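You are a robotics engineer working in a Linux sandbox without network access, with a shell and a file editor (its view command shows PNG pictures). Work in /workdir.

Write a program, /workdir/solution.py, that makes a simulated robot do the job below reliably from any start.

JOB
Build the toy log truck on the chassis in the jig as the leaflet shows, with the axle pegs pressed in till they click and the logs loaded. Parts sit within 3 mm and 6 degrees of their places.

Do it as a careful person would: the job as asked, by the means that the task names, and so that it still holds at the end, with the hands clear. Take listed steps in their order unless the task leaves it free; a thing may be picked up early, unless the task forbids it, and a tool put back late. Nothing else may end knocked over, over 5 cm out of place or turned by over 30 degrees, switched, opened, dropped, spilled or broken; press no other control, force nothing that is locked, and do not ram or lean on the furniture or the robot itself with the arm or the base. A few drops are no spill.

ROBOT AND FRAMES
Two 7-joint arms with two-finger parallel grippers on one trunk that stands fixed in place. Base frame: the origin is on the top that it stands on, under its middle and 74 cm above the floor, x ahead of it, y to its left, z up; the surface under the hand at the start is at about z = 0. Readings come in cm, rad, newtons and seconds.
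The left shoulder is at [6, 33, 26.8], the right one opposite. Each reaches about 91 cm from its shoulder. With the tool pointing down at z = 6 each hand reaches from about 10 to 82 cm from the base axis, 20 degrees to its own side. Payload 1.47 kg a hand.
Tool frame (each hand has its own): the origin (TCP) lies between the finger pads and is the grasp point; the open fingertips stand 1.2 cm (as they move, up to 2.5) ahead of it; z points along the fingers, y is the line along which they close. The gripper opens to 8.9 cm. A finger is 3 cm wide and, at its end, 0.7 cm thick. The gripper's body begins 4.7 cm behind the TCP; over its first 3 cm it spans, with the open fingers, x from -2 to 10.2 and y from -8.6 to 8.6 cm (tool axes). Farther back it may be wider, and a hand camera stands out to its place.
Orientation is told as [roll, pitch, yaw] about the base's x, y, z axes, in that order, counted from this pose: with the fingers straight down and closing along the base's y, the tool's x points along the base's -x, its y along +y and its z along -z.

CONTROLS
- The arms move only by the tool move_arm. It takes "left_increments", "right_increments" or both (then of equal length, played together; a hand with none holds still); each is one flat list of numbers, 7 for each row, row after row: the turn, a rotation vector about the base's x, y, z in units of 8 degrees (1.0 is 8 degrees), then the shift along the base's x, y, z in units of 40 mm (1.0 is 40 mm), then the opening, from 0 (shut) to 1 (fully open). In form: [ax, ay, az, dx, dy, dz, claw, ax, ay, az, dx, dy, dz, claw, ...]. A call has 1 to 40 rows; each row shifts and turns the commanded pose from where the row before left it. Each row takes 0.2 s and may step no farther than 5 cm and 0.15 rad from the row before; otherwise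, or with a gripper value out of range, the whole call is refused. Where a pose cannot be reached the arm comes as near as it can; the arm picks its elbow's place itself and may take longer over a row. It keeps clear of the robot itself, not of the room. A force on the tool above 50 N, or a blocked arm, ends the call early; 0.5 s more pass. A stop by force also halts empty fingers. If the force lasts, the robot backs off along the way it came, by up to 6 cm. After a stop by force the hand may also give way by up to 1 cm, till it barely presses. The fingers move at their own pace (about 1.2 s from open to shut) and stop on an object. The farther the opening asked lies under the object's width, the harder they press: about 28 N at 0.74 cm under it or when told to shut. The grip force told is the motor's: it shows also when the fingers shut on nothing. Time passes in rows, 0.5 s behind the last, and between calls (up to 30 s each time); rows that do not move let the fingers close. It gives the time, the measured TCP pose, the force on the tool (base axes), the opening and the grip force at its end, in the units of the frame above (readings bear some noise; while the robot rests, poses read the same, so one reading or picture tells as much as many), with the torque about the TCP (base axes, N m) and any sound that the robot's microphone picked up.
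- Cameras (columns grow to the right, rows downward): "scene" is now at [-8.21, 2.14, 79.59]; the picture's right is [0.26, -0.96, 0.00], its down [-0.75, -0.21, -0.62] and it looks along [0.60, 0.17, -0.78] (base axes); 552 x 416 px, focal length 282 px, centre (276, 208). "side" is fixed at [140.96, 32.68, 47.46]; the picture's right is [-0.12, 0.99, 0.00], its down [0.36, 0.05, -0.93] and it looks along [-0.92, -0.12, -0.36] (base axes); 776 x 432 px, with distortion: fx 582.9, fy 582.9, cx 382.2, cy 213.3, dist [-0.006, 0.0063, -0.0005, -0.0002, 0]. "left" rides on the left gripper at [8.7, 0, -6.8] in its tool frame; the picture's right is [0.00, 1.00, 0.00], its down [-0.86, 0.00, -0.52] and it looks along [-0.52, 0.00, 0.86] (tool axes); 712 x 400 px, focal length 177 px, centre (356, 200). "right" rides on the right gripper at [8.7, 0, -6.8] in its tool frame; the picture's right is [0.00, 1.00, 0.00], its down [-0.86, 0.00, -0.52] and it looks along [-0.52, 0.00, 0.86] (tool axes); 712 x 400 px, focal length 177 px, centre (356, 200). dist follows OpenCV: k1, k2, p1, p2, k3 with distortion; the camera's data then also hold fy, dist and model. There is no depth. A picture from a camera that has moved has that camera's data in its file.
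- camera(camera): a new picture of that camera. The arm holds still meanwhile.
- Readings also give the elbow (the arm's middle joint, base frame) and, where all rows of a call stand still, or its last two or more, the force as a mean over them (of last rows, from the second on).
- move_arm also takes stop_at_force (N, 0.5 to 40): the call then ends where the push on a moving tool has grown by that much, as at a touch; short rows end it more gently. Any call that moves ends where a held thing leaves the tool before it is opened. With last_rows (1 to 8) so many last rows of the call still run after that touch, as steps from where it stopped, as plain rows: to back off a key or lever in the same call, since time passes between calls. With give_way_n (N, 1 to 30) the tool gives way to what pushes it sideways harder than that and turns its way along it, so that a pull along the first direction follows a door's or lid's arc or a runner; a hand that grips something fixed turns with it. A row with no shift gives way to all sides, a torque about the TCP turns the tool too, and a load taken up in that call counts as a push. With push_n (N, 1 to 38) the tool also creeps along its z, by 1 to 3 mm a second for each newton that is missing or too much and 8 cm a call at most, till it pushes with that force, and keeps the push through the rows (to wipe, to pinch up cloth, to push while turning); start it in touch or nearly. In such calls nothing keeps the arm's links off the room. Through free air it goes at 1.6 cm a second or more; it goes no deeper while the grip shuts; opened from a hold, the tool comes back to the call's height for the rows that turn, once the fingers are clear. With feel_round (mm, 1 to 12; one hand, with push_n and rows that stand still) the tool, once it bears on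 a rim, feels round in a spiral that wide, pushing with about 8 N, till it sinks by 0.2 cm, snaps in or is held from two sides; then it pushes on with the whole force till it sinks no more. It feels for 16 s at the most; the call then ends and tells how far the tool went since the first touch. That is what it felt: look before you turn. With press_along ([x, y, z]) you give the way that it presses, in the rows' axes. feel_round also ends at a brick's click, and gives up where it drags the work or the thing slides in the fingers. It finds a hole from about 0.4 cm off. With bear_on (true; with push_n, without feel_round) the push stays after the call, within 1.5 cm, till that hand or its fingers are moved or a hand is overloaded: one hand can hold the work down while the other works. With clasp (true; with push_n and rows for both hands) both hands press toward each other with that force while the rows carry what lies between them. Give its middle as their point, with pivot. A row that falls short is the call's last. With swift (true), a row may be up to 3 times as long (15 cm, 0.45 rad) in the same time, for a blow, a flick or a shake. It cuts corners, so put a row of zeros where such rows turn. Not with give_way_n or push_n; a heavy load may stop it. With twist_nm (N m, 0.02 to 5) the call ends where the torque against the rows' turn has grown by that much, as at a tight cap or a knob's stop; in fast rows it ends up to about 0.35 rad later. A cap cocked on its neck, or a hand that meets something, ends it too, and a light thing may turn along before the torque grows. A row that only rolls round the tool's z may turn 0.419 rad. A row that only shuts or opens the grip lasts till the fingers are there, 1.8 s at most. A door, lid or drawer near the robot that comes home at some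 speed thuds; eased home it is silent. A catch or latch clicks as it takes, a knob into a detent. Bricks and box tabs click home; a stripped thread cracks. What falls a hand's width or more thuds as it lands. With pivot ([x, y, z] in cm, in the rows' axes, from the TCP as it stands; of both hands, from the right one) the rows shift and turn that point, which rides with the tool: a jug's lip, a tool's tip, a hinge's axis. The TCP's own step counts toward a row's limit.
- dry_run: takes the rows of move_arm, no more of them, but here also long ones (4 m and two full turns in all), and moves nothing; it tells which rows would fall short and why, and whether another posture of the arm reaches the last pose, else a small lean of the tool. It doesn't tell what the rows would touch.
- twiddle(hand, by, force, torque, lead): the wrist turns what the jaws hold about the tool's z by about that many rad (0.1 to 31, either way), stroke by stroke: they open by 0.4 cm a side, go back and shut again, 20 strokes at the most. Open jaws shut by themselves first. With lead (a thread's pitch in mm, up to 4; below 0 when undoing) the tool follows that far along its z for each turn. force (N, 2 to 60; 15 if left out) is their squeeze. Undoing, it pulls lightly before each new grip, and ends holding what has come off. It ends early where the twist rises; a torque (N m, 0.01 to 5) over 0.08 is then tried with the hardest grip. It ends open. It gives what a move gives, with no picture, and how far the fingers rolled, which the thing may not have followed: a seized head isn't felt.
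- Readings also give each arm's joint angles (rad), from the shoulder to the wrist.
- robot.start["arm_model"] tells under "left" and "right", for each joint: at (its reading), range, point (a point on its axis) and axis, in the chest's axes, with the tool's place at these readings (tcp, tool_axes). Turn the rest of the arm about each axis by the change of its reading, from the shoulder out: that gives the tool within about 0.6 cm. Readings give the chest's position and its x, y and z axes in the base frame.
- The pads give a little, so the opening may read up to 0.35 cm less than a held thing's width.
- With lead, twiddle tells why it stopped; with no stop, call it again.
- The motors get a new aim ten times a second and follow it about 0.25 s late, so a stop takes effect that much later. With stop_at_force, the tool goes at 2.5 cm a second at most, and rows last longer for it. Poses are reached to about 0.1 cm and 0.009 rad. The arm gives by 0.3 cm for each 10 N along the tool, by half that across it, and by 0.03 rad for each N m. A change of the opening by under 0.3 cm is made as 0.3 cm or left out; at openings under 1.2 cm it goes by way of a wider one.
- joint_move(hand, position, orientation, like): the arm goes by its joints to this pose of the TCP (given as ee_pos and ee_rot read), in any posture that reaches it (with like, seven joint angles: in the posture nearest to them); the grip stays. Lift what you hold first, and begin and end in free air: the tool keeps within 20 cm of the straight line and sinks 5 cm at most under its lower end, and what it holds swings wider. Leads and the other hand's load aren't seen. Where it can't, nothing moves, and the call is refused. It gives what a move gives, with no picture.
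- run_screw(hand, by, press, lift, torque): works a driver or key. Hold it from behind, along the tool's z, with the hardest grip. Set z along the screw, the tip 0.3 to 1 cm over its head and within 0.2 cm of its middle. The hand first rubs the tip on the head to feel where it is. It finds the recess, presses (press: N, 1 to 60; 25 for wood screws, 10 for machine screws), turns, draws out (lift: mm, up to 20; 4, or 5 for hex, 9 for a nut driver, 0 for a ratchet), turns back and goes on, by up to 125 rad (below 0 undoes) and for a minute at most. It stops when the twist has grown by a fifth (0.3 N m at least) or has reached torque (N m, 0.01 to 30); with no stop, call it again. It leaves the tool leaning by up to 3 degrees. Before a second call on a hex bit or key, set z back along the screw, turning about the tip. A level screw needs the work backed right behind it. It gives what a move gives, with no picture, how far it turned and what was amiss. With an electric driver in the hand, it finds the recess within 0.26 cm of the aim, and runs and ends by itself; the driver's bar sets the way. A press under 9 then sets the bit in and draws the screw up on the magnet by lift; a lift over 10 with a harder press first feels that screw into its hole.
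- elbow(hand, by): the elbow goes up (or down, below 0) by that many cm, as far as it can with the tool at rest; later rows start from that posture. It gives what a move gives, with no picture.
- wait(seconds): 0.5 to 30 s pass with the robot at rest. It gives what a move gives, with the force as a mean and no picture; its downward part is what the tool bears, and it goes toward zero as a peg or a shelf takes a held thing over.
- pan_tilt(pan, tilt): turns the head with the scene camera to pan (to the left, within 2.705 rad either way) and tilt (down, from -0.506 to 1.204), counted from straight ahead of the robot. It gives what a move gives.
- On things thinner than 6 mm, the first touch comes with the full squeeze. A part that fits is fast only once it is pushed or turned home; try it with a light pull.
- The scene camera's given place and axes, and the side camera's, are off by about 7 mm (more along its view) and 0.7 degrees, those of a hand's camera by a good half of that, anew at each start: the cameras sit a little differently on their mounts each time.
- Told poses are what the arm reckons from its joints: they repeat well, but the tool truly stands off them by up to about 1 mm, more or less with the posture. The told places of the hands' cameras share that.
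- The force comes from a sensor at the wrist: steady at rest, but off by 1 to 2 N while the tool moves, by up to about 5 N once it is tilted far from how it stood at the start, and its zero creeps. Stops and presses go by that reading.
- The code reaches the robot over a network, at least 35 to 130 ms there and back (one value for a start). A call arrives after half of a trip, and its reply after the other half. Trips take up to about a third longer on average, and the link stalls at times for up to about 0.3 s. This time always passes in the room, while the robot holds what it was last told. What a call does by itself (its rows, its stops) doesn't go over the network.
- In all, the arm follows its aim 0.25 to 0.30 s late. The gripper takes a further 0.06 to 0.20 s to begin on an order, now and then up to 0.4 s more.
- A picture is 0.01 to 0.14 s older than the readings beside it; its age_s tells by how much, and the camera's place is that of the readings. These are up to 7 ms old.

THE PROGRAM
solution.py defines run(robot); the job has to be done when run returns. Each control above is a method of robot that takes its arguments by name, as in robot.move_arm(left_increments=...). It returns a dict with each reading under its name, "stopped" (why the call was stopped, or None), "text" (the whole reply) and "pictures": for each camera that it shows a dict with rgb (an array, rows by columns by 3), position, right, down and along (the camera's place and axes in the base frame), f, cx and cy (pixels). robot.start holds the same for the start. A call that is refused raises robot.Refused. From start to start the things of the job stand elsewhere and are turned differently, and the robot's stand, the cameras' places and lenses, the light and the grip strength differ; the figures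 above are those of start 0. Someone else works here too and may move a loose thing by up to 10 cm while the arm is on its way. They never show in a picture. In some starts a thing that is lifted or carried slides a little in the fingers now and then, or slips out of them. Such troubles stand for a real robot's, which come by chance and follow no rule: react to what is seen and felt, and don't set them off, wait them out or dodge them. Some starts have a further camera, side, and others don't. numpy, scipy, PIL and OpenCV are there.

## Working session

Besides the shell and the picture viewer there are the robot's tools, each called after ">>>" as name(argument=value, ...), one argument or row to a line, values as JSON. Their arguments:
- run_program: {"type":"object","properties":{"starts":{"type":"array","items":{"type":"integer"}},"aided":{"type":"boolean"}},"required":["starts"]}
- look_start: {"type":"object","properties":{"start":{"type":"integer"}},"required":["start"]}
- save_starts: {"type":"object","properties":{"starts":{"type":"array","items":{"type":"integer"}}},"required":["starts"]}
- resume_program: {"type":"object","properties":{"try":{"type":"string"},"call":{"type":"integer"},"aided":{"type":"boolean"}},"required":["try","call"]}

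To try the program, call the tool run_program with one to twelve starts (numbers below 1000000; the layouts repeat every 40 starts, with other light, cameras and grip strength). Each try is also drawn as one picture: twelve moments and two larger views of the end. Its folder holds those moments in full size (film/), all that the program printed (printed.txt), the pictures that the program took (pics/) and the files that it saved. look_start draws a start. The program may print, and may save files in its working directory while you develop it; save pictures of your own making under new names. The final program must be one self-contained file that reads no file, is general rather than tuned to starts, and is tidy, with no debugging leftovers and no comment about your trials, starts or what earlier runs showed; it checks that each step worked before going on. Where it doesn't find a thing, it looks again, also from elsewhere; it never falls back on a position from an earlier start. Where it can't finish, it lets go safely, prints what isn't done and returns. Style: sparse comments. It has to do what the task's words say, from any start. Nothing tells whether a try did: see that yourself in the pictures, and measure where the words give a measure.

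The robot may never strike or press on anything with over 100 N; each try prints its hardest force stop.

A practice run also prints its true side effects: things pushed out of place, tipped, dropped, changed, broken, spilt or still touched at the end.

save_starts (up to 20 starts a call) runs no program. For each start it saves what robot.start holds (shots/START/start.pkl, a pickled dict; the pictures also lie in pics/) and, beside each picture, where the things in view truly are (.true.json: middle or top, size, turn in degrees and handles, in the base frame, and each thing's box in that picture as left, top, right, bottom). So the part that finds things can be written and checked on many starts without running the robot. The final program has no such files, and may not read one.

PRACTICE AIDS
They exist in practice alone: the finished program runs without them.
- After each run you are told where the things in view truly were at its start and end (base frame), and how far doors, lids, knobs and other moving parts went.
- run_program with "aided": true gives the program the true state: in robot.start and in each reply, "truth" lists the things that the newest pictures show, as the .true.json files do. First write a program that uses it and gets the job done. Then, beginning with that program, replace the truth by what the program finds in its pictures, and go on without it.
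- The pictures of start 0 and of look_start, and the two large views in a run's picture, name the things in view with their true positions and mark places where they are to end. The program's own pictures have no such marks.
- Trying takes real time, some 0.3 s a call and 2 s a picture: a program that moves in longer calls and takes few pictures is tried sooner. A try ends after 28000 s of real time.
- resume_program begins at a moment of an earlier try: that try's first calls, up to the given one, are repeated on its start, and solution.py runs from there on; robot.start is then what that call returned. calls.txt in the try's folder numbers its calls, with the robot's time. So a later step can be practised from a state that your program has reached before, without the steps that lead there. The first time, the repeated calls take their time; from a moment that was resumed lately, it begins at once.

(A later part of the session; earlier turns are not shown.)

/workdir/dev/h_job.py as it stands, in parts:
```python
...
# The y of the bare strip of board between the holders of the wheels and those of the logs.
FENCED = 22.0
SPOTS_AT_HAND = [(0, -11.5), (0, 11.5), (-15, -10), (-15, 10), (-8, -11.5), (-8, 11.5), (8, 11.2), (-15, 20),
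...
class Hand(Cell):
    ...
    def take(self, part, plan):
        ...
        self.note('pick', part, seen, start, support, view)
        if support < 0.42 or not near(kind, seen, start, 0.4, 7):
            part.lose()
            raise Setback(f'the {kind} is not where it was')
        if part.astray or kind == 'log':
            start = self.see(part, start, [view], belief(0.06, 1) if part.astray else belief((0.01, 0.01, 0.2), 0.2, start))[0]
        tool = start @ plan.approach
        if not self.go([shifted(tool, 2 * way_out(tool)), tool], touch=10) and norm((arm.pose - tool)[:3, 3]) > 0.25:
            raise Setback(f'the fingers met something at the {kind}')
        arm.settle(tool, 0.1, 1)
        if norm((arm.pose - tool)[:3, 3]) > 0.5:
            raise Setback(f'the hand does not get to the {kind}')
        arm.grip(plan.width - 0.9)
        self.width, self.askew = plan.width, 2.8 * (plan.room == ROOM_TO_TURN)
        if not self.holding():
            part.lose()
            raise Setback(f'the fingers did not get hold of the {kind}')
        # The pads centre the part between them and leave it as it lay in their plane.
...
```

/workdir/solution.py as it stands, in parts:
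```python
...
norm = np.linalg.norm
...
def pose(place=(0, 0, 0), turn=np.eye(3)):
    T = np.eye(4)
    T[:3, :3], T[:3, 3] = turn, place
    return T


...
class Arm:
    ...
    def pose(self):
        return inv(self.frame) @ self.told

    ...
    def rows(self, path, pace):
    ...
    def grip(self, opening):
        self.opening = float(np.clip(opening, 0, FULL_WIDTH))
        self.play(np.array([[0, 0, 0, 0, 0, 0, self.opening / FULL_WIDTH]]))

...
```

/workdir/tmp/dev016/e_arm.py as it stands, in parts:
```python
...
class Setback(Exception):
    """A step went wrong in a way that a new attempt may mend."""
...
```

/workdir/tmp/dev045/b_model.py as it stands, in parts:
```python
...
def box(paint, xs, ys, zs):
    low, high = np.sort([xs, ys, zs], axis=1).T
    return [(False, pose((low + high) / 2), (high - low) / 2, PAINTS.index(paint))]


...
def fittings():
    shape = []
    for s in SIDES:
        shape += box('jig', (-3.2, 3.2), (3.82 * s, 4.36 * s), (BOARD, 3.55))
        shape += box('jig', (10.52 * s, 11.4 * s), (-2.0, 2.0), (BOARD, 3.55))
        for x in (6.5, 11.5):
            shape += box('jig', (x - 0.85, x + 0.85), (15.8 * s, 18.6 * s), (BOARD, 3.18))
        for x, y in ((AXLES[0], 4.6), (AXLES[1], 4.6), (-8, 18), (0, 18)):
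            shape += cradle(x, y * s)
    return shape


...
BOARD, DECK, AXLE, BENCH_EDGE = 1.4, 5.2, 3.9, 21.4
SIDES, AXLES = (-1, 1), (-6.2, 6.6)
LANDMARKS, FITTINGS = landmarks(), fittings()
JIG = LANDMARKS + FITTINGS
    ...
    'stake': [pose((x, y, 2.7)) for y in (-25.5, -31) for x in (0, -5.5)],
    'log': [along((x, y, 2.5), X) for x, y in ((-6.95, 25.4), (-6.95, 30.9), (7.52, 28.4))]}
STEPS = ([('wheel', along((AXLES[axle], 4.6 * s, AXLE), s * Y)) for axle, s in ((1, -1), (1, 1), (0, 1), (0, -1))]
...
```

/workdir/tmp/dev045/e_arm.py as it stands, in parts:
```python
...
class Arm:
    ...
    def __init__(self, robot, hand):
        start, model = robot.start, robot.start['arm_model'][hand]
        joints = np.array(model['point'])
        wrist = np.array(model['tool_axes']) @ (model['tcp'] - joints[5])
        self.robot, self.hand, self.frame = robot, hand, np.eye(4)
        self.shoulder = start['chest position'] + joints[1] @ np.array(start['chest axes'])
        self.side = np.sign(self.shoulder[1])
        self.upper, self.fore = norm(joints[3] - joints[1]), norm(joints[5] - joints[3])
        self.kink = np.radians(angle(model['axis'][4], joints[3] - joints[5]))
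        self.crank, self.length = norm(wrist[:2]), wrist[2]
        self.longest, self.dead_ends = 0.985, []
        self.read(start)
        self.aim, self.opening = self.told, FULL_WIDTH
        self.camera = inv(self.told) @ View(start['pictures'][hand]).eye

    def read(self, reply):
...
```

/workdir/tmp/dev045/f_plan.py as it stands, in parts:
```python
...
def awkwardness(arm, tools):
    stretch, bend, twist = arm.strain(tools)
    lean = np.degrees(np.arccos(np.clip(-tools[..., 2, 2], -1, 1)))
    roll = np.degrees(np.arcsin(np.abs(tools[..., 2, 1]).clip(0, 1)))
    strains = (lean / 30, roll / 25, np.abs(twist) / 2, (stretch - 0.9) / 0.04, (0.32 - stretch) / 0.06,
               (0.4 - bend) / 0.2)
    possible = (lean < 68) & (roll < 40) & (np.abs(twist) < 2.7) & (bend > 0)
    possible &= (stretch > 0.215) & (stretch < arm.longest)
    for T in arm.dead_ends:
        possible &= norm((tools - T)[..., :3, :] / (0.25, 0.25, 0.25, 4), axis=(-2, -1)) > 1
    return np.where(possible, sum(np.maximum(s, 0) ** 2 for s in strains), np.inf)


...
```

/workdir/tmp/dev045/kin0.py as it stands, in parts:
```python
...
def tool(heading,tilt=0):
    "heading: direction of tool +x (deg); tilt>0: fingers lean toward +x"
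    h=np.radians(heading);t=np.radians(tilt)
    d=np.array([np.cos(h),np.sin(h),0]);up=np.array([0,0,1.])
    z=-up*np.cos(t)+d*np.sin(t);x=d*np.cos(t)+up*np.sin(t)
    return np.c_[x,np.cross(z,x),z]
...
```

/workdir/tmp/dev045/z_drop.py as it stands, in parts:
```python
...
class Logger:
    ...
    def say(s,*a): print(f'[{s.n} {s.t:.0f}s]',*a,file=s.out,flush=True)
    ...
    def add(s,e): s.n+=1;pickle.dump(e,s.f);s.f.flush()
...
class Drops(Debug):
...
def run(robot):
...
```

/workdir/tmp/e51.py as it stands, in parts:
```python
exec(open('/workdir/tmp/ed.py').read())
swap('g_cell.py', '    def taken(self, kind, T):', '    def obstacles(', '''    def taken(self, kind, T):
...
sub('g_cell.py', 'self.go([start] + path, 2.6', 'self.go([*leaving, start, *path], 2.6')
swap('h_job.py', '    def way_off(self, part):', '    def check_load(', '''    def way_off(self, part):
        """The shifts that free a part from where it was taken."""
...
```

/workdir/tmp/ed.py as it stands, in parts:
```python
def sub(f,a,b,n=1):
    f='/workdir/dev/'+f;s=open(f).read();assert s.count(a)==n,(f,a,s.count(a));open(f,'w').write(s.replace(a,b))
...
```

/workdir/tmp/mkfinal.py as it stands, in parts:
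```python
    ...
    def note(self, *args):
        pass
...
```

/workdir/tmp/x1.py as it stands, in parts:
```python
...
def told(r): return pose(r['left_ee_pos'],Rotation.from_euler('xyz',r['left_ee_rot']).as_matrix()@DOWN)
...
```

View /workdir/tmp/p262.png

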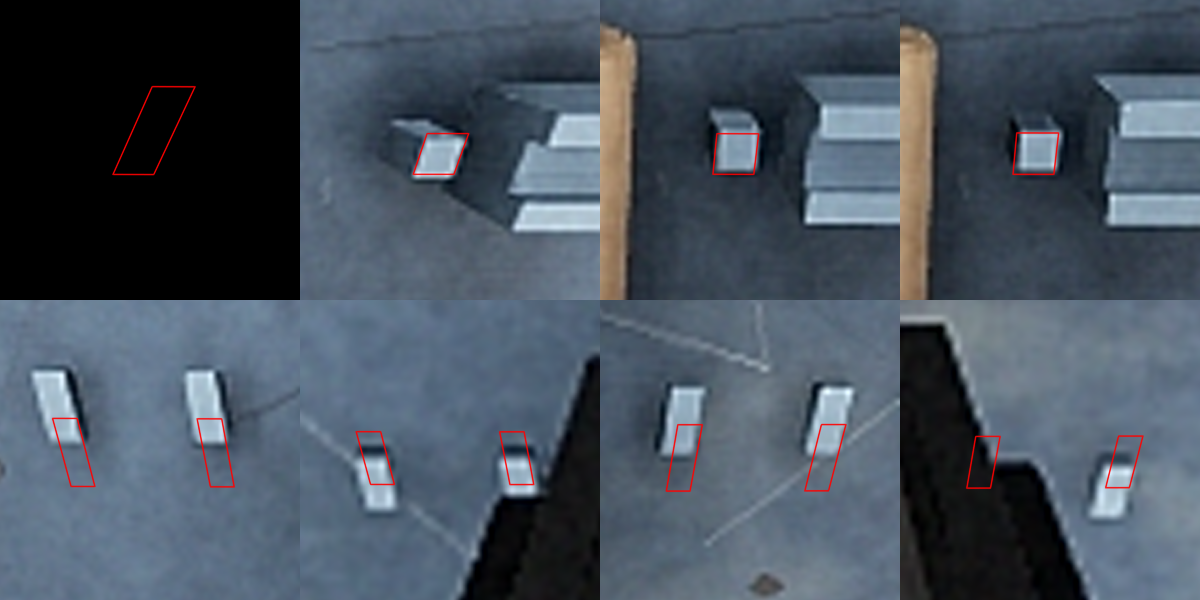

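```bash
cd /workdir && sed -n 76,110p dev/f_plan.py; sed -n 124,173p dev/f_plan.py; sed -n 57,66p dev/z_drop.py; grep -n "class Drops" -A14 dev/z_drop.py | cut -c1-200
```

```text
@functools.lru_cache(None)
def grips(kind):
    """Tool poses in the part's frame, with their widths, pinched points and costs."""
    found, deepest = [], 0.9 if kind == 'log' else 1.15
    for (point, closing, width, cost), pitch, side, across, depth in itertools.product(
            PINCHES[kind], range(0, 360 if kind == 'cab' else 181, 15), SIDES,
            (0, -0.6, 0.6, -0.95, 0.95, -1.2, 1.2), (0.35, 0.45, 0.75, deepest)):
        if closing[2] and pitch or depth < 0.4 and width > 0.8 and not closing[2]:
            continue
        y, z = side * closing, -X if closing[2] else about(closing, pitch) @ -Z
        x = np.cross(y, z)
        G = pose(point - across * x - (finger_reach(width) - depth) * z, np.column_stack([x, y, z]))
        shallow = 15 * (deepest - depth) if kind == 'log' else 2 * (deepest - depth) ** 2
        found.append((G, width, point, cost + across ** 2 + shallow))
    return tuple(map(np.array, zip(*found)))


def alike(kind, T):
    """Poses in which a part looks as it does at T."""
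    if kind == 'cab':
        return [T]
    axis = T[:3, 2]
    x = square_to(axis, Z if abs(axis[2]) < 0.9 else X)
    T = pose(T[:3, 3], np.column_stack([x, np.cross(axis, x), axis]))
    flips = (0, 180) if kind in ('wheel', 'log') else (0,)
    return [T @ pose(turn=about(X, flip) @ about(Z, roll)) for flip in flips for roll in range(0, 360, 15)]


def way_out(tool):
    """Upward, between the planes of the finger pads."""
    return square_to(tool[:3, 1], Z)


class Station:
    """The tool poses that the grips lead to at the poses where a part is taken or left."""

    def __init__(self, arm, kind, options, held, widths, solids, room, lying=None):
        self.kind, self.held, self.widths, self.room, self.lying = kind, held, widths, room, lying
        self.poses, extra = map(np.array, zip(*[(S, cost) for T, cost in options for S in alike(kind, T)]))
        self.others = Room(solids)
        self.cost = np.full((len(held), len(self.poses)), np.inf, np.float32)
        self.checked = np.zeros(self.cost.shape, bool)
        corners = [np.column_stack([np.full(len(held), x), side * (widths / 2 + 0.7), finger_reach(widths)])
                   for x, side in itertools.product((-1.5, 1.5), SIDES)]
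        for batch in np.array_split(np.arange(len(self.poses)), len(self.poses) // 50 + 1):
            g, k = np.nonzero(held[:, :3, 2] @ self.poses[batch, 2, :3].T < -0.35)
            k = batch[k]
            for corner in corners:
                if len(g):
                    tips = np.einsum('nij,nj->ni', held[:, :3, :3], corner) + held[:, :3, 3]
                    tips = np.einsum('nij,nj->ni', self.poses[k, :3, :3], tips[g]) + self.poses[k, :3, 3]
                    clear = self.others.gaps(tips, 0.1) > 0.08
                    g, k = g[clear], k[clear]
            self.cost[g, k] = awkwardness(arm, self.poses[k] @ held[g]) + extra[k]

    def check(self, g, k):
        tool, width = self.poses[k] @ self.held[g], self.widths[g]
        wide = hand_points(min(width + self.room, FULL_WIDTH))
        path = [shifted(tool, s * way_out(tool)) for s in (0, 0.8, 2, 4)]
        spare = self.others.spare(hand_points(width)[:1], path[:1])
        if spare >= 0:
            spare = min(spare, self.others.spare(wide, path))
        own = placed(SHAPES[self.kind], self.poses[k] if self.lying is None else self.lying)
        if spare >= 0 and len(self.held) > 1 and Room(own).spare(wide, path[:3], 0.0) < 0:
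            spare = -1
        self.checked[g, k] = True
        self.cost[g, k] += np.inf if spare < 0 else 5 * (0.3 - spare)


def cheapest(stations, costs, patience=2500, limit=np.inf):
    """The least cost of a grip that is clear at all stations, that grip, and the pose chosen at each."""
    total = costs + sum(s.cost.min(1) for s in stations)
    for _ in range(patience):
        g = total.argmin()
        if total[g] >= limit:
            break
        chosen = [s.cost[g].argmin() for s in stations]
        open_ = [(s, k) for s, k in zip(stations, chosen) if not s.checked[g, k]]
        if not open_:
            return total[g], g, chosen
        open_[-1][0].check(g, open_[-1][1])
        total[g] = costs[g] + sum(s.cost[g].min() for s in stations)
    return None
        s.armed=False;s.arm.play=play2
    def prepare(s,part,*a):
        if part.astray and part.kind!='cab' and not getattr(part,'shoved',0):
            part.shoved=1
            if s.rng.random()<.5: s.shove(part);raise Setback('forced shove')
        return super().prepare(part,*a)
    def put(s,*a):
        step=s.missing()[0];s.armed=step in s.drops;s.drops.discard(step);super().put(*a)
def run(robot):
    r=Logger(robot); t0=time.time()
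48:class Drops(Debug):
49-    def __init__(s,r):
50-        super().__init__(r);s.rng=np.random.default_rng(int(abs(s.arm.told[0,3])*1000)+1);s.drops=set(s.rng.choice(16,4,replace=False).tolist());r.say('DROPS',s.drops)
51-        play=s.arm.play
52-        def play2(rows,**o):
53-            if s.armed and s.load:
54-                s.armed=False;rows=np.array(rows);k=s.rng.integers(1,max(2,len(rows)-2));rows[k:,6]=min(1,(s.width+1.2)/FULL_WIDTH);rows=rows[:k+3];r.say('DROP',s.load.kind,k)
55-                ok=play(rows,**o);s.arm.aim=s.arm.told;return ok
56-            return play(rows,**o)
57-        s.armed=False;s.arm.play=play2
58-    def prepare(s,part,*a):
59-        if part.astray and part.kind!='cab' and not getattr(part,'shoved',0):
60-            part.shoved=1
61-            if s.rng.random()<.5: s.shove(part);raise Setback('forced shove')
62-        return super().prepare(part,*a)
```

```bash
cd /workdir && export OMP_NUM_THREADS=1 OPENBLAS_NUM_THREADS=1 && cat > tmp/e52.py <<'EOF'
exec(open('/workdir/tmp/ed.py').read())
sub('b_model.py', '''(15.8 * s, 18.6 * s), (BOARD, 3.18))
''', '''(15.8 * s, 18.6 * s), (BOARD, 3.18))
            shape += box('jig', (x - 0.3, x + 0.3), (19.25 * s, 19.85 * s), (BOARD, 2.48))
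        for (x, y), end in itertools.product(LOG_BEDS, SIDES):
            shape += box('jig', (x + 4.0 * end, x + 5.0 * end), (y + 0.85 * s, y + 1.25 * s), (BOARD, 1.78))
''')
sub('b_model.py', '''SIDES, AXLES = (-1, 1), (-6.2, 6.6)
''', '''SIDES, AXLES, LOG_BEDS = (-1, 1), (-6.2, 6.6), ((-6.95, 25.4), (-6.95, 30.9), (7.52, 28.4))
''')
sub('b_model.py', 'for x, y in ((-6.95, 25.4), (-6.95, 30.9), (7.52, 28.4))]}', 'for x, y in LOG_BEDS]}')
sub('h_job.py', 'FENCED = 22.0', 'FENCED = 22.7')
sub('e_arm.py', 'self.longest, self.dead_ends = 0.985, []', 'self.longest, self.dead_ends, self.bumps = 0.985, [], []')
sub('f_plan.py', '''    return np.where(possible, sum(np.maximum(s, 0) ** 2 for s in strains), np.inf)
''', '''    bumps = sum(6 * np.exp(-(norm(tools[..., :3, 3] - place, axis=-1) / 1.5) ** 2) for place in arm.bumps)
    return np.where(possible, bumps + sum(np.maximum(s, 0) ** 2 for s in strains), np.inf)
''')
sub('h_job.py', '''            raise Setback(f'the fingers met something at the {kind}')
''', '''            arm.bumps.append(tool[:3, 3])
            raise Setback(f'the fingers met something at the {kind}')
''')
EOF
python3 tmp/e52.py && ./mk.sh && (python3 tmp/blind.py 0 3 20 36 11 18 31 39 > tmp/b1.txt 2>&1 & python3 tmp/blind.py 14 10 24 27 25 13 32 38 > tmp/b2.txt 2>&1; wait); cat tmp/b1.txt tmp/b2.txt | sed 's/ L[0-9]*:2:[0-9>]*//g' | cut -c1-200; cp fin/solution.py solution.py; cat tmp/fake.py | head -30 | cut -c1-200; ls tmp/*.py | tr '\n' ' ' | sed 's#tmp/##g' | cut -c1-900
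```

```text
0 [] 512s w3.6/6 p4.1/7 c4.4/7 s3.6/7 l5.3/10 cab@5(c5 l16 s0.96) cab@8(c3 l15 s0.91) log10
3 [] 471s w3.2/6 p4.6/7 c4.7/6 s3.8/7 l5.4/10 cab@8(c9 l30 s0.97)
20 [] 482s w3.0/3 p4.2/7 c4.3/7 s3.7/6 l5.4/11 cab@8(c11 l29 s0.96) log11
36 [] 530s c5.0/6 w3.9/7 p4.1/7 s3.8/7 l7.4/17 cab@0(c2 l0 s0.86) cab@8(c2 l0 s0.87) log12 L31:1:2
11 [] 503s w4.2/7 c5.1/7 p4.1/7 s3.6/7 l5.3/10 cab@3(c2 l15 s0.75) cab@8(c1 l15 s0.41) log10
18 [] 511s c4.9/6 w4.2/7 p4.1/7 s3.6/7 l5.3/10 cab@0(c1 l0 s0.91) cab@8(c2 l15 s0.43) log10
31 [] 519s w3.8/7 p4.7/7 c5.3/6 s3.6/7 l5.3/10 cab@5(c1 l0 s0.88) cab@8(c2 l15 s0.43) log10
39 [] 498s c5.5/6 w4.2/7 p4.1/7 s3.8/7 l5.4/10 cab@0(c1 l0 s0.74) cab@8(c2 l0 s0.35)
14 [] 529s w4.4/7 c4.5/7 p4.1/7 s3.6/6 l5.4/10 cab@3(c1 l0 s0.80) cab@8(c2 l15 s0.79) log11
10 [] 504s w3.5/7 c5.1/7 p4.1/7 s3.8/7 l5.3/10 cab@4(c8 l45 s0.95) cab@8(c1 l15 s0.86) log11
24 [] 489s w3.2/6 p4.4/7 c4.2/6 s3.7/7 l5.4/10 cab@8(c6 l30 s0.93) log11
27 [] 501s w3.0/5 p3.6/4 c5.6/7 s3.6/6 l5.4/10 cab@8(c18A l46 s0.95) cab@8(c0 l0 s0.78) log11
25 [] 469s w3.8/7 p4.0/7 c4.8/7 s3.6/6 l5.4/10 cab@8(c3 l15 s0.93) log11
13 [] 496s w4.4/7 c5.2/7 p4.1/7 s3.8/7 l5.4/10 cab@3(c1 l0 s0.67) cab@8(c2 l15 s0.71)
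32 [] 509s c4.7/7 w3.9/7 p4.1/7 s3.6/7 l5.3/10 cab@0(c2 l0 s0.87) cab@8(c2 l15 s0.76) log10
38 [] 506s w4.7/7 c5.3/7 p4.1/7 s3.6/7 l5.3/10 cab@3(c1 l0 s0.75) cab@8(c2 l15 s0.76) log10
"""kinematic stand-in robot: python3 tmp/fake.py LAYOUT"""
import sys,os,pickle
sys.path.insert(0,'/workdir/tmp');import truth
import importlib.util
spec=importlib.util.spec_from_file_location('sol','/workdir/solution.py');S=importlib.util.module_from_spec(spec);spec.loader.exec_module(S)
globals().update({k:v for k,v in vars(S).items() if not k.startswith('__')})
NOM=pose((8.64,0,-6.86),Rotation.from_matrix(np.array([[0,-.8557,-.5174],[1,0,0],[0,-.5174,.8557]])).as_matrix())
def cab_pose(i):
    t=[t for t in truth.things(i) if 'cab' in t['name']][0]
    d=np.array(t['centre'])-truth.origin(i)-4*truth.U;out=truth.U if d@truth.U-14.5>-(d@truth.V)-35 else -truth.V
    R=about(np.cross(Z,out),t['tilt'])@about(Z,t['yaw']-90)
    return pose(np.array(t['centre'])-2.9*R[:,2],R),t
class Fake:
    class Refused(Exception): pass
    def __init__(s,i,hook=None):
        s.start=pickle.load(open(f'/workdir/shots/{i}/start.pkl','rb'));s.hook=hook;s.heard=None;s.n=0
        s.J=pose(truth.origin(i)+4*truth.U,about(Z,45));s.t=0
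        s.T={h:pose(s.start[h+'_ee_pos'],Rotation.from_euler('xyz',s.start[h+'_ee_rot']).as_matrix()@DOWN) for h in('left','right')}
        s.w={'left':8.87,'right':8.87};s.held=None;s.f=0
        s.parts=[[k,s.J@T] for k in HOLDERS for T in HOLDERS[k]]+[['cab',cab_pose(i)[0]]]
        s.M=pose((.3,.14,-.5),rot([.006,0,.006]));s.start['truth']=truth.things(i)
    def reply(s,stop=None):
        r={'stopped':stop,'text':'','t':s.t,'heard':s.heard};s.heard=None
        for h,T in s.T.items():
            r.update({h+'_ee_pos':T[:3,3].round(2).tolist(),h+'_ee_rot':Rotation.from_matrix(T[:3,:3]@DOWN).as_euler('xyz').round(3).tolist(),h+'_force':[0,0,0],h+'_joint angles':[0,0,0,1,0,1,0],h+'_w
        return r
    def wait(s,seconds): s.t+=seconds;return s.reply()
    def dry_run(s,**k): return {'text':'fake'}
    def pan_tilt(s,**k): return s.reply()
    def joint_move(s,hand,position,orientation,like=None):
a.py a1.py a2.py a3.py a4.py a5.py a6.py a7.py a8.py a9.py absent.py absent2.py b.py b1.py b3.py b4.py ba.py blind.py blind2.py blind3.py c.py c1.py c2.py c3.py c4.py c5.py c6.py c7.py c8.py c9.py cabs.py calls.py case.py cases.py d.py dbg_head.py e.py e1.py e50.py e51.py e52.py ed.py ev1.py exp_tail.py f.py fake.py final.py final045.py g.py h1.py h2.py h3.py h4.py held.py held2.py joints.py leaf.py lib.py lk.py looks.py m1.py m2.py m262.py m275.py m3.py m4.py m5.py m6.py m7.py m8.py mkfinal.py ortho.py p229.py p229b.py p245.py p245b.py p262.py p275.py pegstat.py pegstat2.py pfit.py probe.py pw.py q.py q1.py q2.py replay.py sd.py sd1.py sd2.py sd3.py sd4.py show.py st0.py st1.py st2.py st3.py st4.py sv.py swivel.py t_find.py t_find2.py t_plan.py t_rough.py truth.py w1.py w2.py x1.py x2.py x3.py x4.py 
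```

```bash
cd /workdir && python3 - <<'EOF'
s=open('dev/z_drop.py').read()
i=s.index('class Drops(Debug):');j=s.index('def run(robot):')
s=s[:i]+'''class Drops(Debug):
    def __init__(s,r):
        super().__init__(r);s.rng=np.random.default_rng(int(abs(s.arm.told[0,3])*1000)+1);s.dropped=set()
        play=s.arm.play
        def play2(rows,**o):
            if s.armed and s.load:
                s.armed=False;rows=np.array(rows);k=int(np.argmax(np.cumsum(rows[:,5]*4)>s.rng.uniform(1.5,3.5)))+1
                play(rows[:k],**o);s.arm.aim=s.arm.told;s.arm.grip(s.width+1.2);r.say('DROP',s.arm.pose[:3,3]);print('drop',s.arm.pose[:3,3].round(1),end=' ')
                return True
            return play(rows,**o)
        s.armed=False;s.arm.play=play2
    def missing(s): return [k for k in super().missing() if k>=9]
    def put(s,part,*a):
        s.armed=part.kind=='log' and id(part) not in s.dropped;s.dropped.add(id(part));super().put(part,*a)
'''+s[j:]
open('dev/z_logdrop.py','w').write(s)
EOF
./mk.sh z_logdrop
```

```text
(no output)
```

>>> run_program(
  starts=[10022,10035,10014,10020,10036,10001],
  aided=true,
)

```text
start 10022: the program ran to its end; ended at 747 s after 400 calls; force stops 0; side effects: none; picture: runs/049_start10022/film.png
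truly, at the start (base frame, cm): log truck cab middle [85.4, 7.7, 4.3], turned -60.0 degrees; walnut truck wheel middle [66.8, 8.8, 3.9], turned 45.0 degrees; walnut truck wheel middle [41.3, 34.2, 3.9], turned 45.0 degrees; walnut truck wheel middle [61.1, 3.1, 3.9], turned 45.0 degrees; walnut truck wheel middle [35.7, 28.6, 3.9], turned 45.0 degrees; red stake middle [72.1, 3.5, 4.3], turned 135.0 degrees; red stake middle [68.2, -0.4, 4.3], turned 135.0 degrees; red stake middle [76.0, -0.4, 4.3], turned 135.0 degrees; red stake middle [72.1, -4.3, 4.3], turned 135.0 degrees; oak toy log middle [31.2, 34.6, 2.5], turned 135.0 degrees; oak toy log middle [27.3, 38.5, 2.5], turned 135.0 degrees; oak toy log middle [39.3, 47.0, 2.5], turned 135.0 degrees; headed axle peg middle [74.9, 17.0, 3.2], turned -136.0 degrees; headed axle peg middle [49.6, 42.3, 3.2], turned -135.0 degrees; headed axle peg middle [71.3, 13.5, 3.2], turned -136.0 degrees; headed axle peg middle [46.1, 38.8, 3.2], turned -135.0 degrees
truly, at the end (base frame, cm): log truck cab middle [85.4, 7.7, 4.3], turned -60.0 degrees; walnut truck wheel middle [66.8, 8.8, 3.9], turned 45.0 degrees; walnut truck wheel middle [41.3, 34.2, 3.9], turned 45.0 degrees; walnut truck wheel middle [61.1, 3.1, 3.9], turned 45.0 degrees; walnut truck wheel middle [35.7, 28.6, 3.9], turned 45.0 degrees; red stake middle [51.2, 23.0, 6.8], turned 135.0 degrees; red stake middle [45.5, 17.4, 6.8], turned 165.0 degrees; red stake middle [55.7, 18.6, 6.8], turned -166.0 degrees; red stake middle [50.0, 12.9, 6.8], turned 120.0 degrees; oak toy log middle [51.6, 17.0, 6.3], turned 135.0 degrees; oak toy log middle [50.6, 18.0, 8.0], turned -45.0 degrees; oak toy log middle [49.6, 19.0, 6.3], turned 135.0 degrees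; headed axle peg middle [74.8, 17.0, 3.2], turned -133.0 degrees; headed axle peg middle [49.6, 42.4, 3.2], turned -134.0 degrees; headed axle peg middle [71.3, 13.5, 3.2], turned -133.0 degrees; headed axle peg middle [46.1, 38.8, 3.2], turned -134.0 degrees
drop [-7.  22.7  7.7] Setback: the log slipped out of the fingers
drop [ 7.6 22.7  7.3] Setback: the log slipped out of the fingers
drop [-7.4 22.7  8.2] Setback: the log slipped out of the fingers
Setback: the log could not be put in from where it lay
The truck is built.

start 10035: the program ran to its end; ended at 485 s after 288 calls; force stops 0; side effects: none; picture: runs/049_start10035/film.png
truly, at the start (base frame, cm): log truck cab middle [82.6, 10.2, 4.3], turned 53.0 degrees; walnut truck wheel middle [66.8, 15.9, 3.9], turned 45.0 degrees; walnut truck wheel middle [41.3, 41.3, 3.9], turned 45.0 degrees; walnut truck wheel middle [61.1, 10.2, 3.9], turned 45.0 degrees; walnut truck wheel middle [35.7, 35.7, 3.9], turned 45.0 degrees; red stake middle [72.1, 10.6, 4.3], turned 135.0 degrees; red stake middle [68.2, 6.7, 4.3], turned 135.0 degrees; red stake middle [76.0, 6.7, 4.3], turned 135.0 degrees; red stake middle [72.1, 2.8, 4.3], turned 135.0 degrees; oak toy log middle [31.2, 41.7, 2.5], turned 135.0 degrees; oak toy log middle [27.3, 45.6, 2.5], turned 135.0 degrees; oak toy log middle [39.3, 54.0, 2.5], turned 135.0 degrees; headed axle peg middle [74.9, 24.1, 3.2], turned -136.0 degrees; headed axle peg middle [49.6, 49.4, 3.2], turned -135.0 degrees; headed axle peg middle [71.3, 20.6, 3.2], turned -136.0 degrees; headed axle peg middle [46.1, 45.9, 3.2], turned -135.0 degrees
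truly, at the end (base frame, cm): log truck cab middle [82.6, 10.2, 4.3], turned 52.0 degrees; walnut truck wheel middle [66.8, 15.9, 3.9], turned 45.0 degrees; walnut truck wheel middle [41.3, 41.3, 3.9], turned 45.0 degrees; walnut truck wheel middle [61.1, 10.2, 3.9], turned 45.0 degrees; walnut truck wheel middle [35.7, 35.7, 3.9], turned 45.0 degrees; red stake middle [51.1, 30.2, 6.8], turned 165.0 degrees; red stake middle [45.5, 24.5, 6.8], turned 150.0 degrees; red stake middle [55.5, 25.8, 6.8], turned 150.0 degrees; red stake middle [49.9, 20.2, 6.8], turned 165.0 degrees; oak toy log middle [49.5, 26.1, 6.3], turned 135.0 degrees; oak toy log middle [51.5, 24.2, 6.3], turned 135.0 degrees; oak toy log middle [50.5, 25.1, 8.0], turned 135.0 degrees; headed axle peg middle [74.8, 24.1, 3.2], turned -133.0 degrees; headed axle peg middle [49.6, 49.4, 3.2], turned -135.0 degrees; headed axle peg middle [71.3, 20.6, 3.2], turned -133.0 degrees; headed axle peg middle [46.1, 45.9, 3.2], turned -135.0 degrees
drop [-7.  22.7  7.7] Setback: the log slipped out of the fingers
drop [ 7.6 22.7  7.3] Setback: the log slipped out of the fingers
drop [-7.  31.   7.5] Setback: the log slipped out of the fingers
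The truck is built.

start 10014: the program ran to its end; ended at 989 s after 536 calls; force stops 0; side effects: none; picture: runs/049_start10014/film.png
truly, at the start (base frame, cm): log truck cab middle [51.9, -3.9, 4.3], turned 156.0 degrees; walnut truck wheel middle [59.7, -5.3, 3.9], turned 45.0 degrees; walnut truck wheel middle [34.2, 20.1, 3.9], turned 45.0 degrees; walnut truck wheel middle [54.0, -11.0, 3.9], turned 45.0 degrees; walnut truck wheel middle [28.6, 14.5, 3.9], turned 45.0 degrees; red stake middle [65.1, -10.6, 4.3], turned 135.0 degrees; red stake middle [61.2, -14.5, 4.3], turned 135.0 degrees; red stake middle [68.9, -14.5, 4.3], turned 135.0 degrees; red stake middle [65.1, -18.4, 4.3], turned 135.0 degrees; oak toy log middle [24.1, 20.5, 2.5], turned 135.0 degrees; oak toy log middle [20.2, 24.3, 2.5], turned 135.0 degrees; oak toy log middle [32.2, 32.8, 2.5], turned 135.0 degrees; headed axle peg middle [67.8, 2.9, 3.2], turned -136.0 degrees; headed axle peg middle [42.5, 28.2, 3.2], turned -135.0 degrees; headed axle peg middle [64.2, -0.6, 3.2], turned -136.0 degrees; headed axle peg middle [39.0, 24.7, 3.2], turned -135.0 degrees
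truly, at the end (base frame, cm): log truck cab middle [27.5, 4.4, 4.3], turned -45.0 degrees; walnut truck wheel middle [59.7, -5.3, 3.9], turned 43.0 degrees; walnut truck wheel middle [34.3, 20.1, 3.9], turned 45.0 degrees; walnut truck wheel middle [54.2, -10.9, 3.9], turned -136.0 degrees; walnut truck wheel middle [28.6, 14.5, 3.9], turned 45.0 degrees; red stake middle [44.2, 9.0, 6.8], turned 150.0 degrees; red stake middle [42.8, -1.0, 6.8], turned 150.0 degrees; red stake middle [48.4, 4.6, 6.8], turned 180.0 degrees; red stake middle [38.5, 3.3, 6.8], turned 90.0 degrees; oak toy log middle [44.4, 3.0, 6.3], turned 135.0 degrees; oak toy log middle [43.4, 3.9, 8.0], turned 135.0 degrees; oak toy log middle [42.5, 4.9, 6.3], turned 135.0 degrees; headed axle peg middle [67.8, 2.9, 3.2], turned -133.0 degrees; headed axle peg middle [42.5, 28.2, 3.2], turned -134.0 degrees; headed axle peg middle [64.2, -0.7, 3.2], turned -133.0 degrees; headed axle peg middle [39.0, 24.7, 3.2], turned -134.0 degrees
Setback: the stake slipped out of the fingers
Setback: the cab slipped out of the fingers
drop [ 7.4 22.7  7.3] Setback: the log slipped out of the fingers
drop [-7.1 22.7  7.2] Setback: the log slipped out of the fingers
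Setback: the log is not where it was
Setback: the log slipped out of the fingers
drop [-7.2 22.8  7.8] Setback: the log slipped out of the fingers
The truck is built.

start 10020: the program ran to its end; ended at 554 s after 323 calls; force stops 0; side effects: none; picture: runs/049_start10020/film.png
truly, at the start (base frame, cm): log truck cab middle [82.9, 18.4, 3.5], turned -147.0 degrees; walnut truck wheel middle [59.7, 15.9, 3.9], turned 45.0 degrees; walnut truck wheel middle [34.3, 41.3, 3.9], turned 45.0 degrees; walnut truck wheel middle [54.1, 10.2, 3.9], turned 45.0 degrees; walnut truck wheel middle [28.6, 35.7, 3.9], turned 45.0 degrees; red stake middle [65.1, 10.6, 4.3], turned 135.0 degrees; red stake middle [61.2, 6.7, 4.3], turned 135.0 degrees; red stake middle [68.9, 6.7, 4.3], turned 135.0 degrees; red stake middle [65.1, 2.8, 4.3], turned 135.0 degrees; oak toy log middle [24.1, 41.7, 2.5], turned 135.0 degrees; oak toy log middle [20.2, 45.6, 2.5], turned 135.0 degrees; oak toy log middle [32.2, 54.0, 2.5], turned 135.0 degrees; headed axle peg middle [67.8, 24.1, 3.2], turned -136.0 degrees; headed axle peg middle [42.5, 49.4, 3.2], turned -135.0 degrees; headed axle peg middle [64.2, 20.6, 3.2], turned -136.0 degrees; headed axle peg middle [39.0, 45.9, 3.2], turned -135.0 degrees
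truly, at the end (base frame, cm): log truck cab middle [82.9, 18.4, 3.5], turned -146.0 degrees; walnut truck wheel middle [59.7, 15.9, 3.9], turned 45.0 degrees; walnut truck wheel middle [34.3, 41.3, 3.9], turned 45.0 degrees; walnut truck wheel middle [54.1, 10.2, 3.9], turned 45.0 degrees; walnut truck wheel middle [28.6, 35.7, 3.9], turned 45.0 degrees; red stake middle [44.1, 30.1, 6.8], turned 122.0 degrees; red stake middle [38.4, 24.5, 6.8], turned 150.0 degrees; red stake middle [48.5, 25.8, 6.8], turned 135.0 degrees; red stake middle [42.8, 20.0, 6.8], turned 150.0 degrees; oak toy log middle [42.4, 26.0, 6.3], turned 135.0 degrees; oak toy log middle [43.5, 25.1, 8.0], turned 135.0 degrees; oak toy log middle [44.4, 24.0, 6.3], turned 135.0 degrees; headed axle peg middle [67.8, 24.1, 3.2], turned -133.0 degrees; headed axle peg middle [42.5, 49.4, 3.2], turned -134.0 degrees; headed axle peg middle [64.2, 20.5, 3.2], turned -133.0 degrees; headed axle peg middle [39.0, 45.9, 3.2], turned -134.0 degrees
drop [ 7.6 22.6  7.1] Setback: the log slipped out of the fingers
drop [-7.7 22.8  8.1] Setback: the log slipped out of the fingers
drop [-7.4 22.7  8.2] Setback: the log slipped out of the fingers
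The truck is built.

start 10036: the program ran to its end; ended at 611 s after 335 calls; force stops 0; side effects: none; picture: runs/049_start10036/film.png
truly, at the start (base frame, cm): log truck cab middle [63.7, 3.0, 4.3], turned 62.0 degrees; walnut truck wheel middle [59.7, -12.4, 3.9], turned 45.0 degrees; walnut truck wheel middle [34.3, 13.0, 3.9], turned 45.0 degrees; walnut truck wheel middle [54.0, -18.1, 3.9], turned 45.0 degrees; walnut truck wheel middle [28.6, 7.4, 3.9], turned 45.0 degrees; red stake middle [65.1, -17.7, 4.3], turned 135.0 degrees; red stake middle [61.2, -21.6, 4.3], turned 135.0 degrees; red stake middle [68.9, -21.6, 4.3], turned 135.0 degrees; red stake middle [65.0, -25.5, 4.3], turned 135.0 degrees; oak toy log middle [24.1, 13.4, 2.5], turned 135.0 degrees; oak toy log middle [20.2, 17.3, 2.5], turned 135.0 degrees; oak toy log middle [32.2, 25.8, 2.5], turned 135.0 degrees; headed axle peg middle [67.8, -4.2, 3.2], turned -136.0 degrees; headed axle peg middle [42.5, 21.1, 3.2], turned -135.0 degrees; headed axle peg middle [64.2, -7.7, 3.2], turned -136.0 degrees; headed axle peg middle [39.0, 17.6, 3.2], turned -135.0 degrees
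truly, at the end (base frame, cm): log truck cab middle [63.7, 3.0, 4.3], turned 62.0 degrees; walnut truck wheel middle [59.7, -12.4, 3.9], turned 45.0 degrees; walnut truck wheel middle [34.3, 13.0, 3.9], turned 45.0 degrees; walnut truck wheel middle [54.0, -18.1, 3.9], turned 45.0 degrees; walnut truck wheel middle [28.6, 7.4, 3.9], turned 45.0 degrees; red stake middle [44.2, 1.8, 6.8], turned 90.0 degrees; red stake middle [38.5, -3.8, 6.8], turned 55.0 degrees; red stake middle [48.5, -2.5, 6.8], turned 90.0 degrees; red stake middle [42.9, -8.1, 6.8], turned 90.0 degrees; oak toy log middle [44.4, -4.2, 6.3], turned -45.0 degrees; oak toy log middle [43.5, -3.1, 8.0], turned -45.0 degrees; oak toy log middle [42.5, -2.2, 6.3], turned 135.0 degrees; headed axle peg middle [67.8, -4.2, 3.2], turned -133.0 degrees; headed axle peg middle [42.5, 21.1, 3.2], turned -134.0 degrees; headed axle peg middle [64.2, -7.7, 3.2], turned -133.0 degrees; headed axle peg middle [39.0, 17.6, 3.2], turned -134.0 degrees
drop [-7.  22.7  7.3] Setback: the log slipped out of the fingers
drop [ 7.5 22.6  8.1] Setback: the log slipped out of the fingers
drop [-6.7 31.   7.9] Setback: the log slipped out of the fingers
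The truck is built.

start 10001: the program ran to its end; ended at 595 s after 340 calls; force stops 0; side effects: none; picture: runs/049_start10001/film.png
truly, at the start (base frame, cm): log truck cab middle [71.1, -11.4, 4.3], turned 65.0 degrees; walnut truck wheel middle [66.8, 8.8, 3.9], turned 45.0 degrees; walnut truck wheel middle [41.3, 34.2, 3.9], turned 45.0 degrees; walnut truck wheel middle [61.1, 3.1, 3.9], turned 45.0 degrees; walnut truck wheel middle [35.7, 28.6, 3.9], turned 45.0 degrees; red stake middle [72.1, 3.5, 4.3], turned 135.0 degrees; red stake middle [68.2, -0.4, 4.3], turned 135.0 degrees; red stake middle [76.0, -0.4, 4.3], turned 135.0 degrees; red stake middle [72.1, -4.3, 4.3], turned 135.0 degrees; oak toy log middle [31.2, 34.6, 2.5], turned 135.0 degrees; oak toy log middle [27.3, 38.5, 2.5], turned 135.0 degrees; oak toy log middle [39.3, 47.0, 2.5], turned 135.0 degrees; headed axle peg middle [74.9, 17.0, 3.2], turned -136.0 degrees; headed axle peg middle [49.6, 42.3, 3.2], turned -135.0 degrees; headed axle peg middle [71.3, 13.5, 3.2], turned -136.0 degrees; headed axle peg middle [46.1, 38.8, 3.2], turned -135.0 degrees
truly, at the end (base frame, cm): log truck cab middle [71.1, -11.4, 4.3], turned 65.0 degrees; walnut truck wheel middle [66.8, 8.8, 3.9], turned 45.0 degrees; walnut truck wheel middle [41.3, 34.2, 3.9], turned 45.0 degrees; walnut truck wheel middle [61.1, 3.1, 3.9], turned 45.0 degrees; walnut truck wheel middle [35.7, 28.6, 3.9], turned 45.0 degrees; red stake middle [51.2, 23.0, 6.8], turned 135.0 degrees; red stake middle [45.6, 17.3, 6.8], turned 165.0 degrees; red stake middle [55.5, 18.7, 6.8], turned -165.0 degrees; red stake middle [49.9, 13.1, 6.8], turned 150.0 degrees; oak toy log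 middle [49.7, 19.0, 6.3], turned 135.0 degrees; oak toy log middle [50.6, 18.1, 8.1], turned 135.0 degrees; oak toy log middle [51.5, 17.1, 6.3], turned 135.0 degrees; headed axle peg middle [74.8, 17.0, 3.2], turned -133.0 degrees; headed axle peg middle [49.6, 42.3, 3.2], turned -135.0 degrees; headed axle peg middle [71.3, 13.5, 3.2], turned -133.0 degrees; headed axle peg middle [46.1, 38.8, 3.2], turned -135.0 degrees
drop [-7.  22.7  7.8] Setback: the log slipped out of the fingers
drop [ 7.7 22.7  8. ] Setback: the log slipped out of the fingers
Setback: the log slipped out of the fingers
drop [-7.3 22.8  8.3] Setback: the log slipped out of the fingers
The truck is built.
```

```bash
cd /workdir && export OMP_NUM_THREADS=1 OPENBLAS_NUM_THREADS=1 && python3 tmp/mkfinal.py && cp fin/solution.py solution.py && wc solution.py && awk 'length>120' solution.py | wc -l && grep -c "note(" solution.py; md5sum solution.py tmp/final045.py; python3 -m pyflakes solution.py 2>/dev/null | head
```

```text
 1946 12342 97094 solution.py
0
0
8ac600c87b5335ff246be973d06baf5a  solution.py
4fa12fea1be2e1ff0fee9ebf24baec32  tmp/final045.py
```

```bash
cd /workdir && cp solution.py tmp/final050.py && python3 -c "import ast;ast.parse(open('solution.py').read())" && sed -n 1,140p solution.py
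```

```text
"""Builds the toy log truck: wheels, axle pegs, cab, stakes and logs, in the leaflet's order.

The jig and the parts are found by fitting models of them to the camera's pictures. The left hand does the
building and checks each step by sight, feel or sound. After a setback it takes stock of the bench and goes on.
"""
import collections
import contextlib
import functools
import itertools

import cv2
import numpy as np
from scipy.ndimage import gaussian_filter
from scipy.optimize import least_squares
from scipy.spatial.transform import Rotation

X, Y, Z = np.eye(3)
inv = np.linalg.inv
norm = np.linalg.norm


class Setback(Exception):
    """A step went wrong in a way that a new attempt may mend."""


# ---------------------------------------------------------------- poses (4 x 4, cm)

def unit(v):
    v = np.asarray(v, float)
    return v / np.maximum(norm(v, axis=-1, keepdims=True), 1e-12)


def dot(a, b):
    return (a * b).sum(-1)


def square_to(axis, v):
    """The direction of what is left of v across an axis."""
    return unit(v - axis * dot(axis, v)[..., None])


def rot(vector):
    return Rotation.from_rotvec(vector).as_matrix()


def rotvec(matrix):
    return Rotation.from_matrix(matrix[:3, :3]).as_rotvec()


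def pose(place=(0, 0, 0), turn=np.eye(3)):
    T = np.eye(4)
    T[:3, :3], T[:3, 3] = turn, place
    return T


def about(axis, degrees):
    return rot(np.radians(degrees) * np.asarray(axis, float))


def apply(T, points):
    return np.asarray(points, float) @ T[:3, :3].T + T[:3, 3]


def shifted(T, by):
    return pose(T[:3, 3] + by, T[:3, :3])


def nudged(T, step):
    return pose(T[:3, 3] + step[:3], rot(step[3:6]) @ T[:3, :3])


def offset(T, origin):
    return np.r_[T[:3, 3] - origin[:3, 3], rotvec(T[:3, :3] @ origin[:3, :3].T)]


def turn_onto(a, b):
    axis = np.cross(a, b)
    return rot(unit(axis) * np.arctan2(norm(axis), np.dot(a, b)))


def angle(a, b):
    return np.degrees(np.arccos(np.clip(dot(unit(a), unit(b)), -1, 1)))


def heading_of(way):
    return np.degrees(np.arctan2(way[1], way[0]))


def hand_axes(heading, lean=0.0):
    """Tool axes with the camera toward `heading` and the fingers leaning that way by `lean`."""
    return about(Z, heading) @ about(Y, -lean) @ np.diag([1.0, -1.0, -1.0])


# ---------------------------------------------------------------- shapes of the kit

PAINT = {'table': (165, 168, 178), 'floor': (118, 102, 78), 'board': (78, 102, 130), 'jig': (112, 140, 168),
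         'chassis': (205, 138, 100), 'hole': (28, 18, 14), 'wheel': (92, 66, 54),
         'peg': (222, 210, 188), 'stake': (182, 76, 56), 'log': (186, 160, 128),
         'cab': (208, 190, 160), 'paper': (245, 245, 242), 'finger': (30, 30, 32), 'hand': (190, 190, 195)}
PAINTS = list(PAINT)


def box(paint, xs, ys, zs):
    low, high = np.sort([xs, ys, zs], axis=1).T
    return [(False, pose((low + high) / 2), (high - low) / 2, PAINTS.index(paint))]


def turned(paint, outline, at=np.eye(4)):
    """A turned part along z; the outline is a list of (height, radius)."""
    return [(True, at @ pose(Z * (z0 + z1) / 2), np.array([r0, r1, (z1 - z0) / 2]), PAINTS.index(paint))
            for (z0, r0), (z1, r1) in zip(outline, outline[1:]) if z1 > z0]


def spot(paint, radius, place, facing):
    return turned(paint, [(-0.01, radius), (0.01, radius)], along(place, facing))


def along(place, axis):
    axis = unit(axis)
    return pose(place, turn_onto(Z, axis) if axis[2] > -0.999 else about(X, 180))


def placed(shape, T):
    return [(round_, T @ own, size, paint) for round_, own, size, paint in shape]


def cradle(x, y):
    shape = []
    for s in SIDES:
        shape += box('jig', (x + s * 1.4, x + s * 2.15), (y - 0.7, y + 0.7), (BOARD, 1.82))
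        shape += box('jig', (x - 1.2, x + 1.2), (y + s * 0.75, y + s * 1.2), (BOARD, 1.87))
    return shape


def chassis():
    shape = box('chassis', (-10.5, 10.5), (-3.8, 3.8), (3.0, DECK))
    shape += box('chassis', (-10.0, 0.0), (-0.14, 0.14), (DECK, DECK + 0.68))
    for x in (4.2, 8.2):
        shape += turned('peg', [(DECK, 0.33), (6.38, 0.33), (6.55, 0.18)], pose((x, 0, 0)))
    for x, s in itertools.product((-9, -1), SIDES):
```

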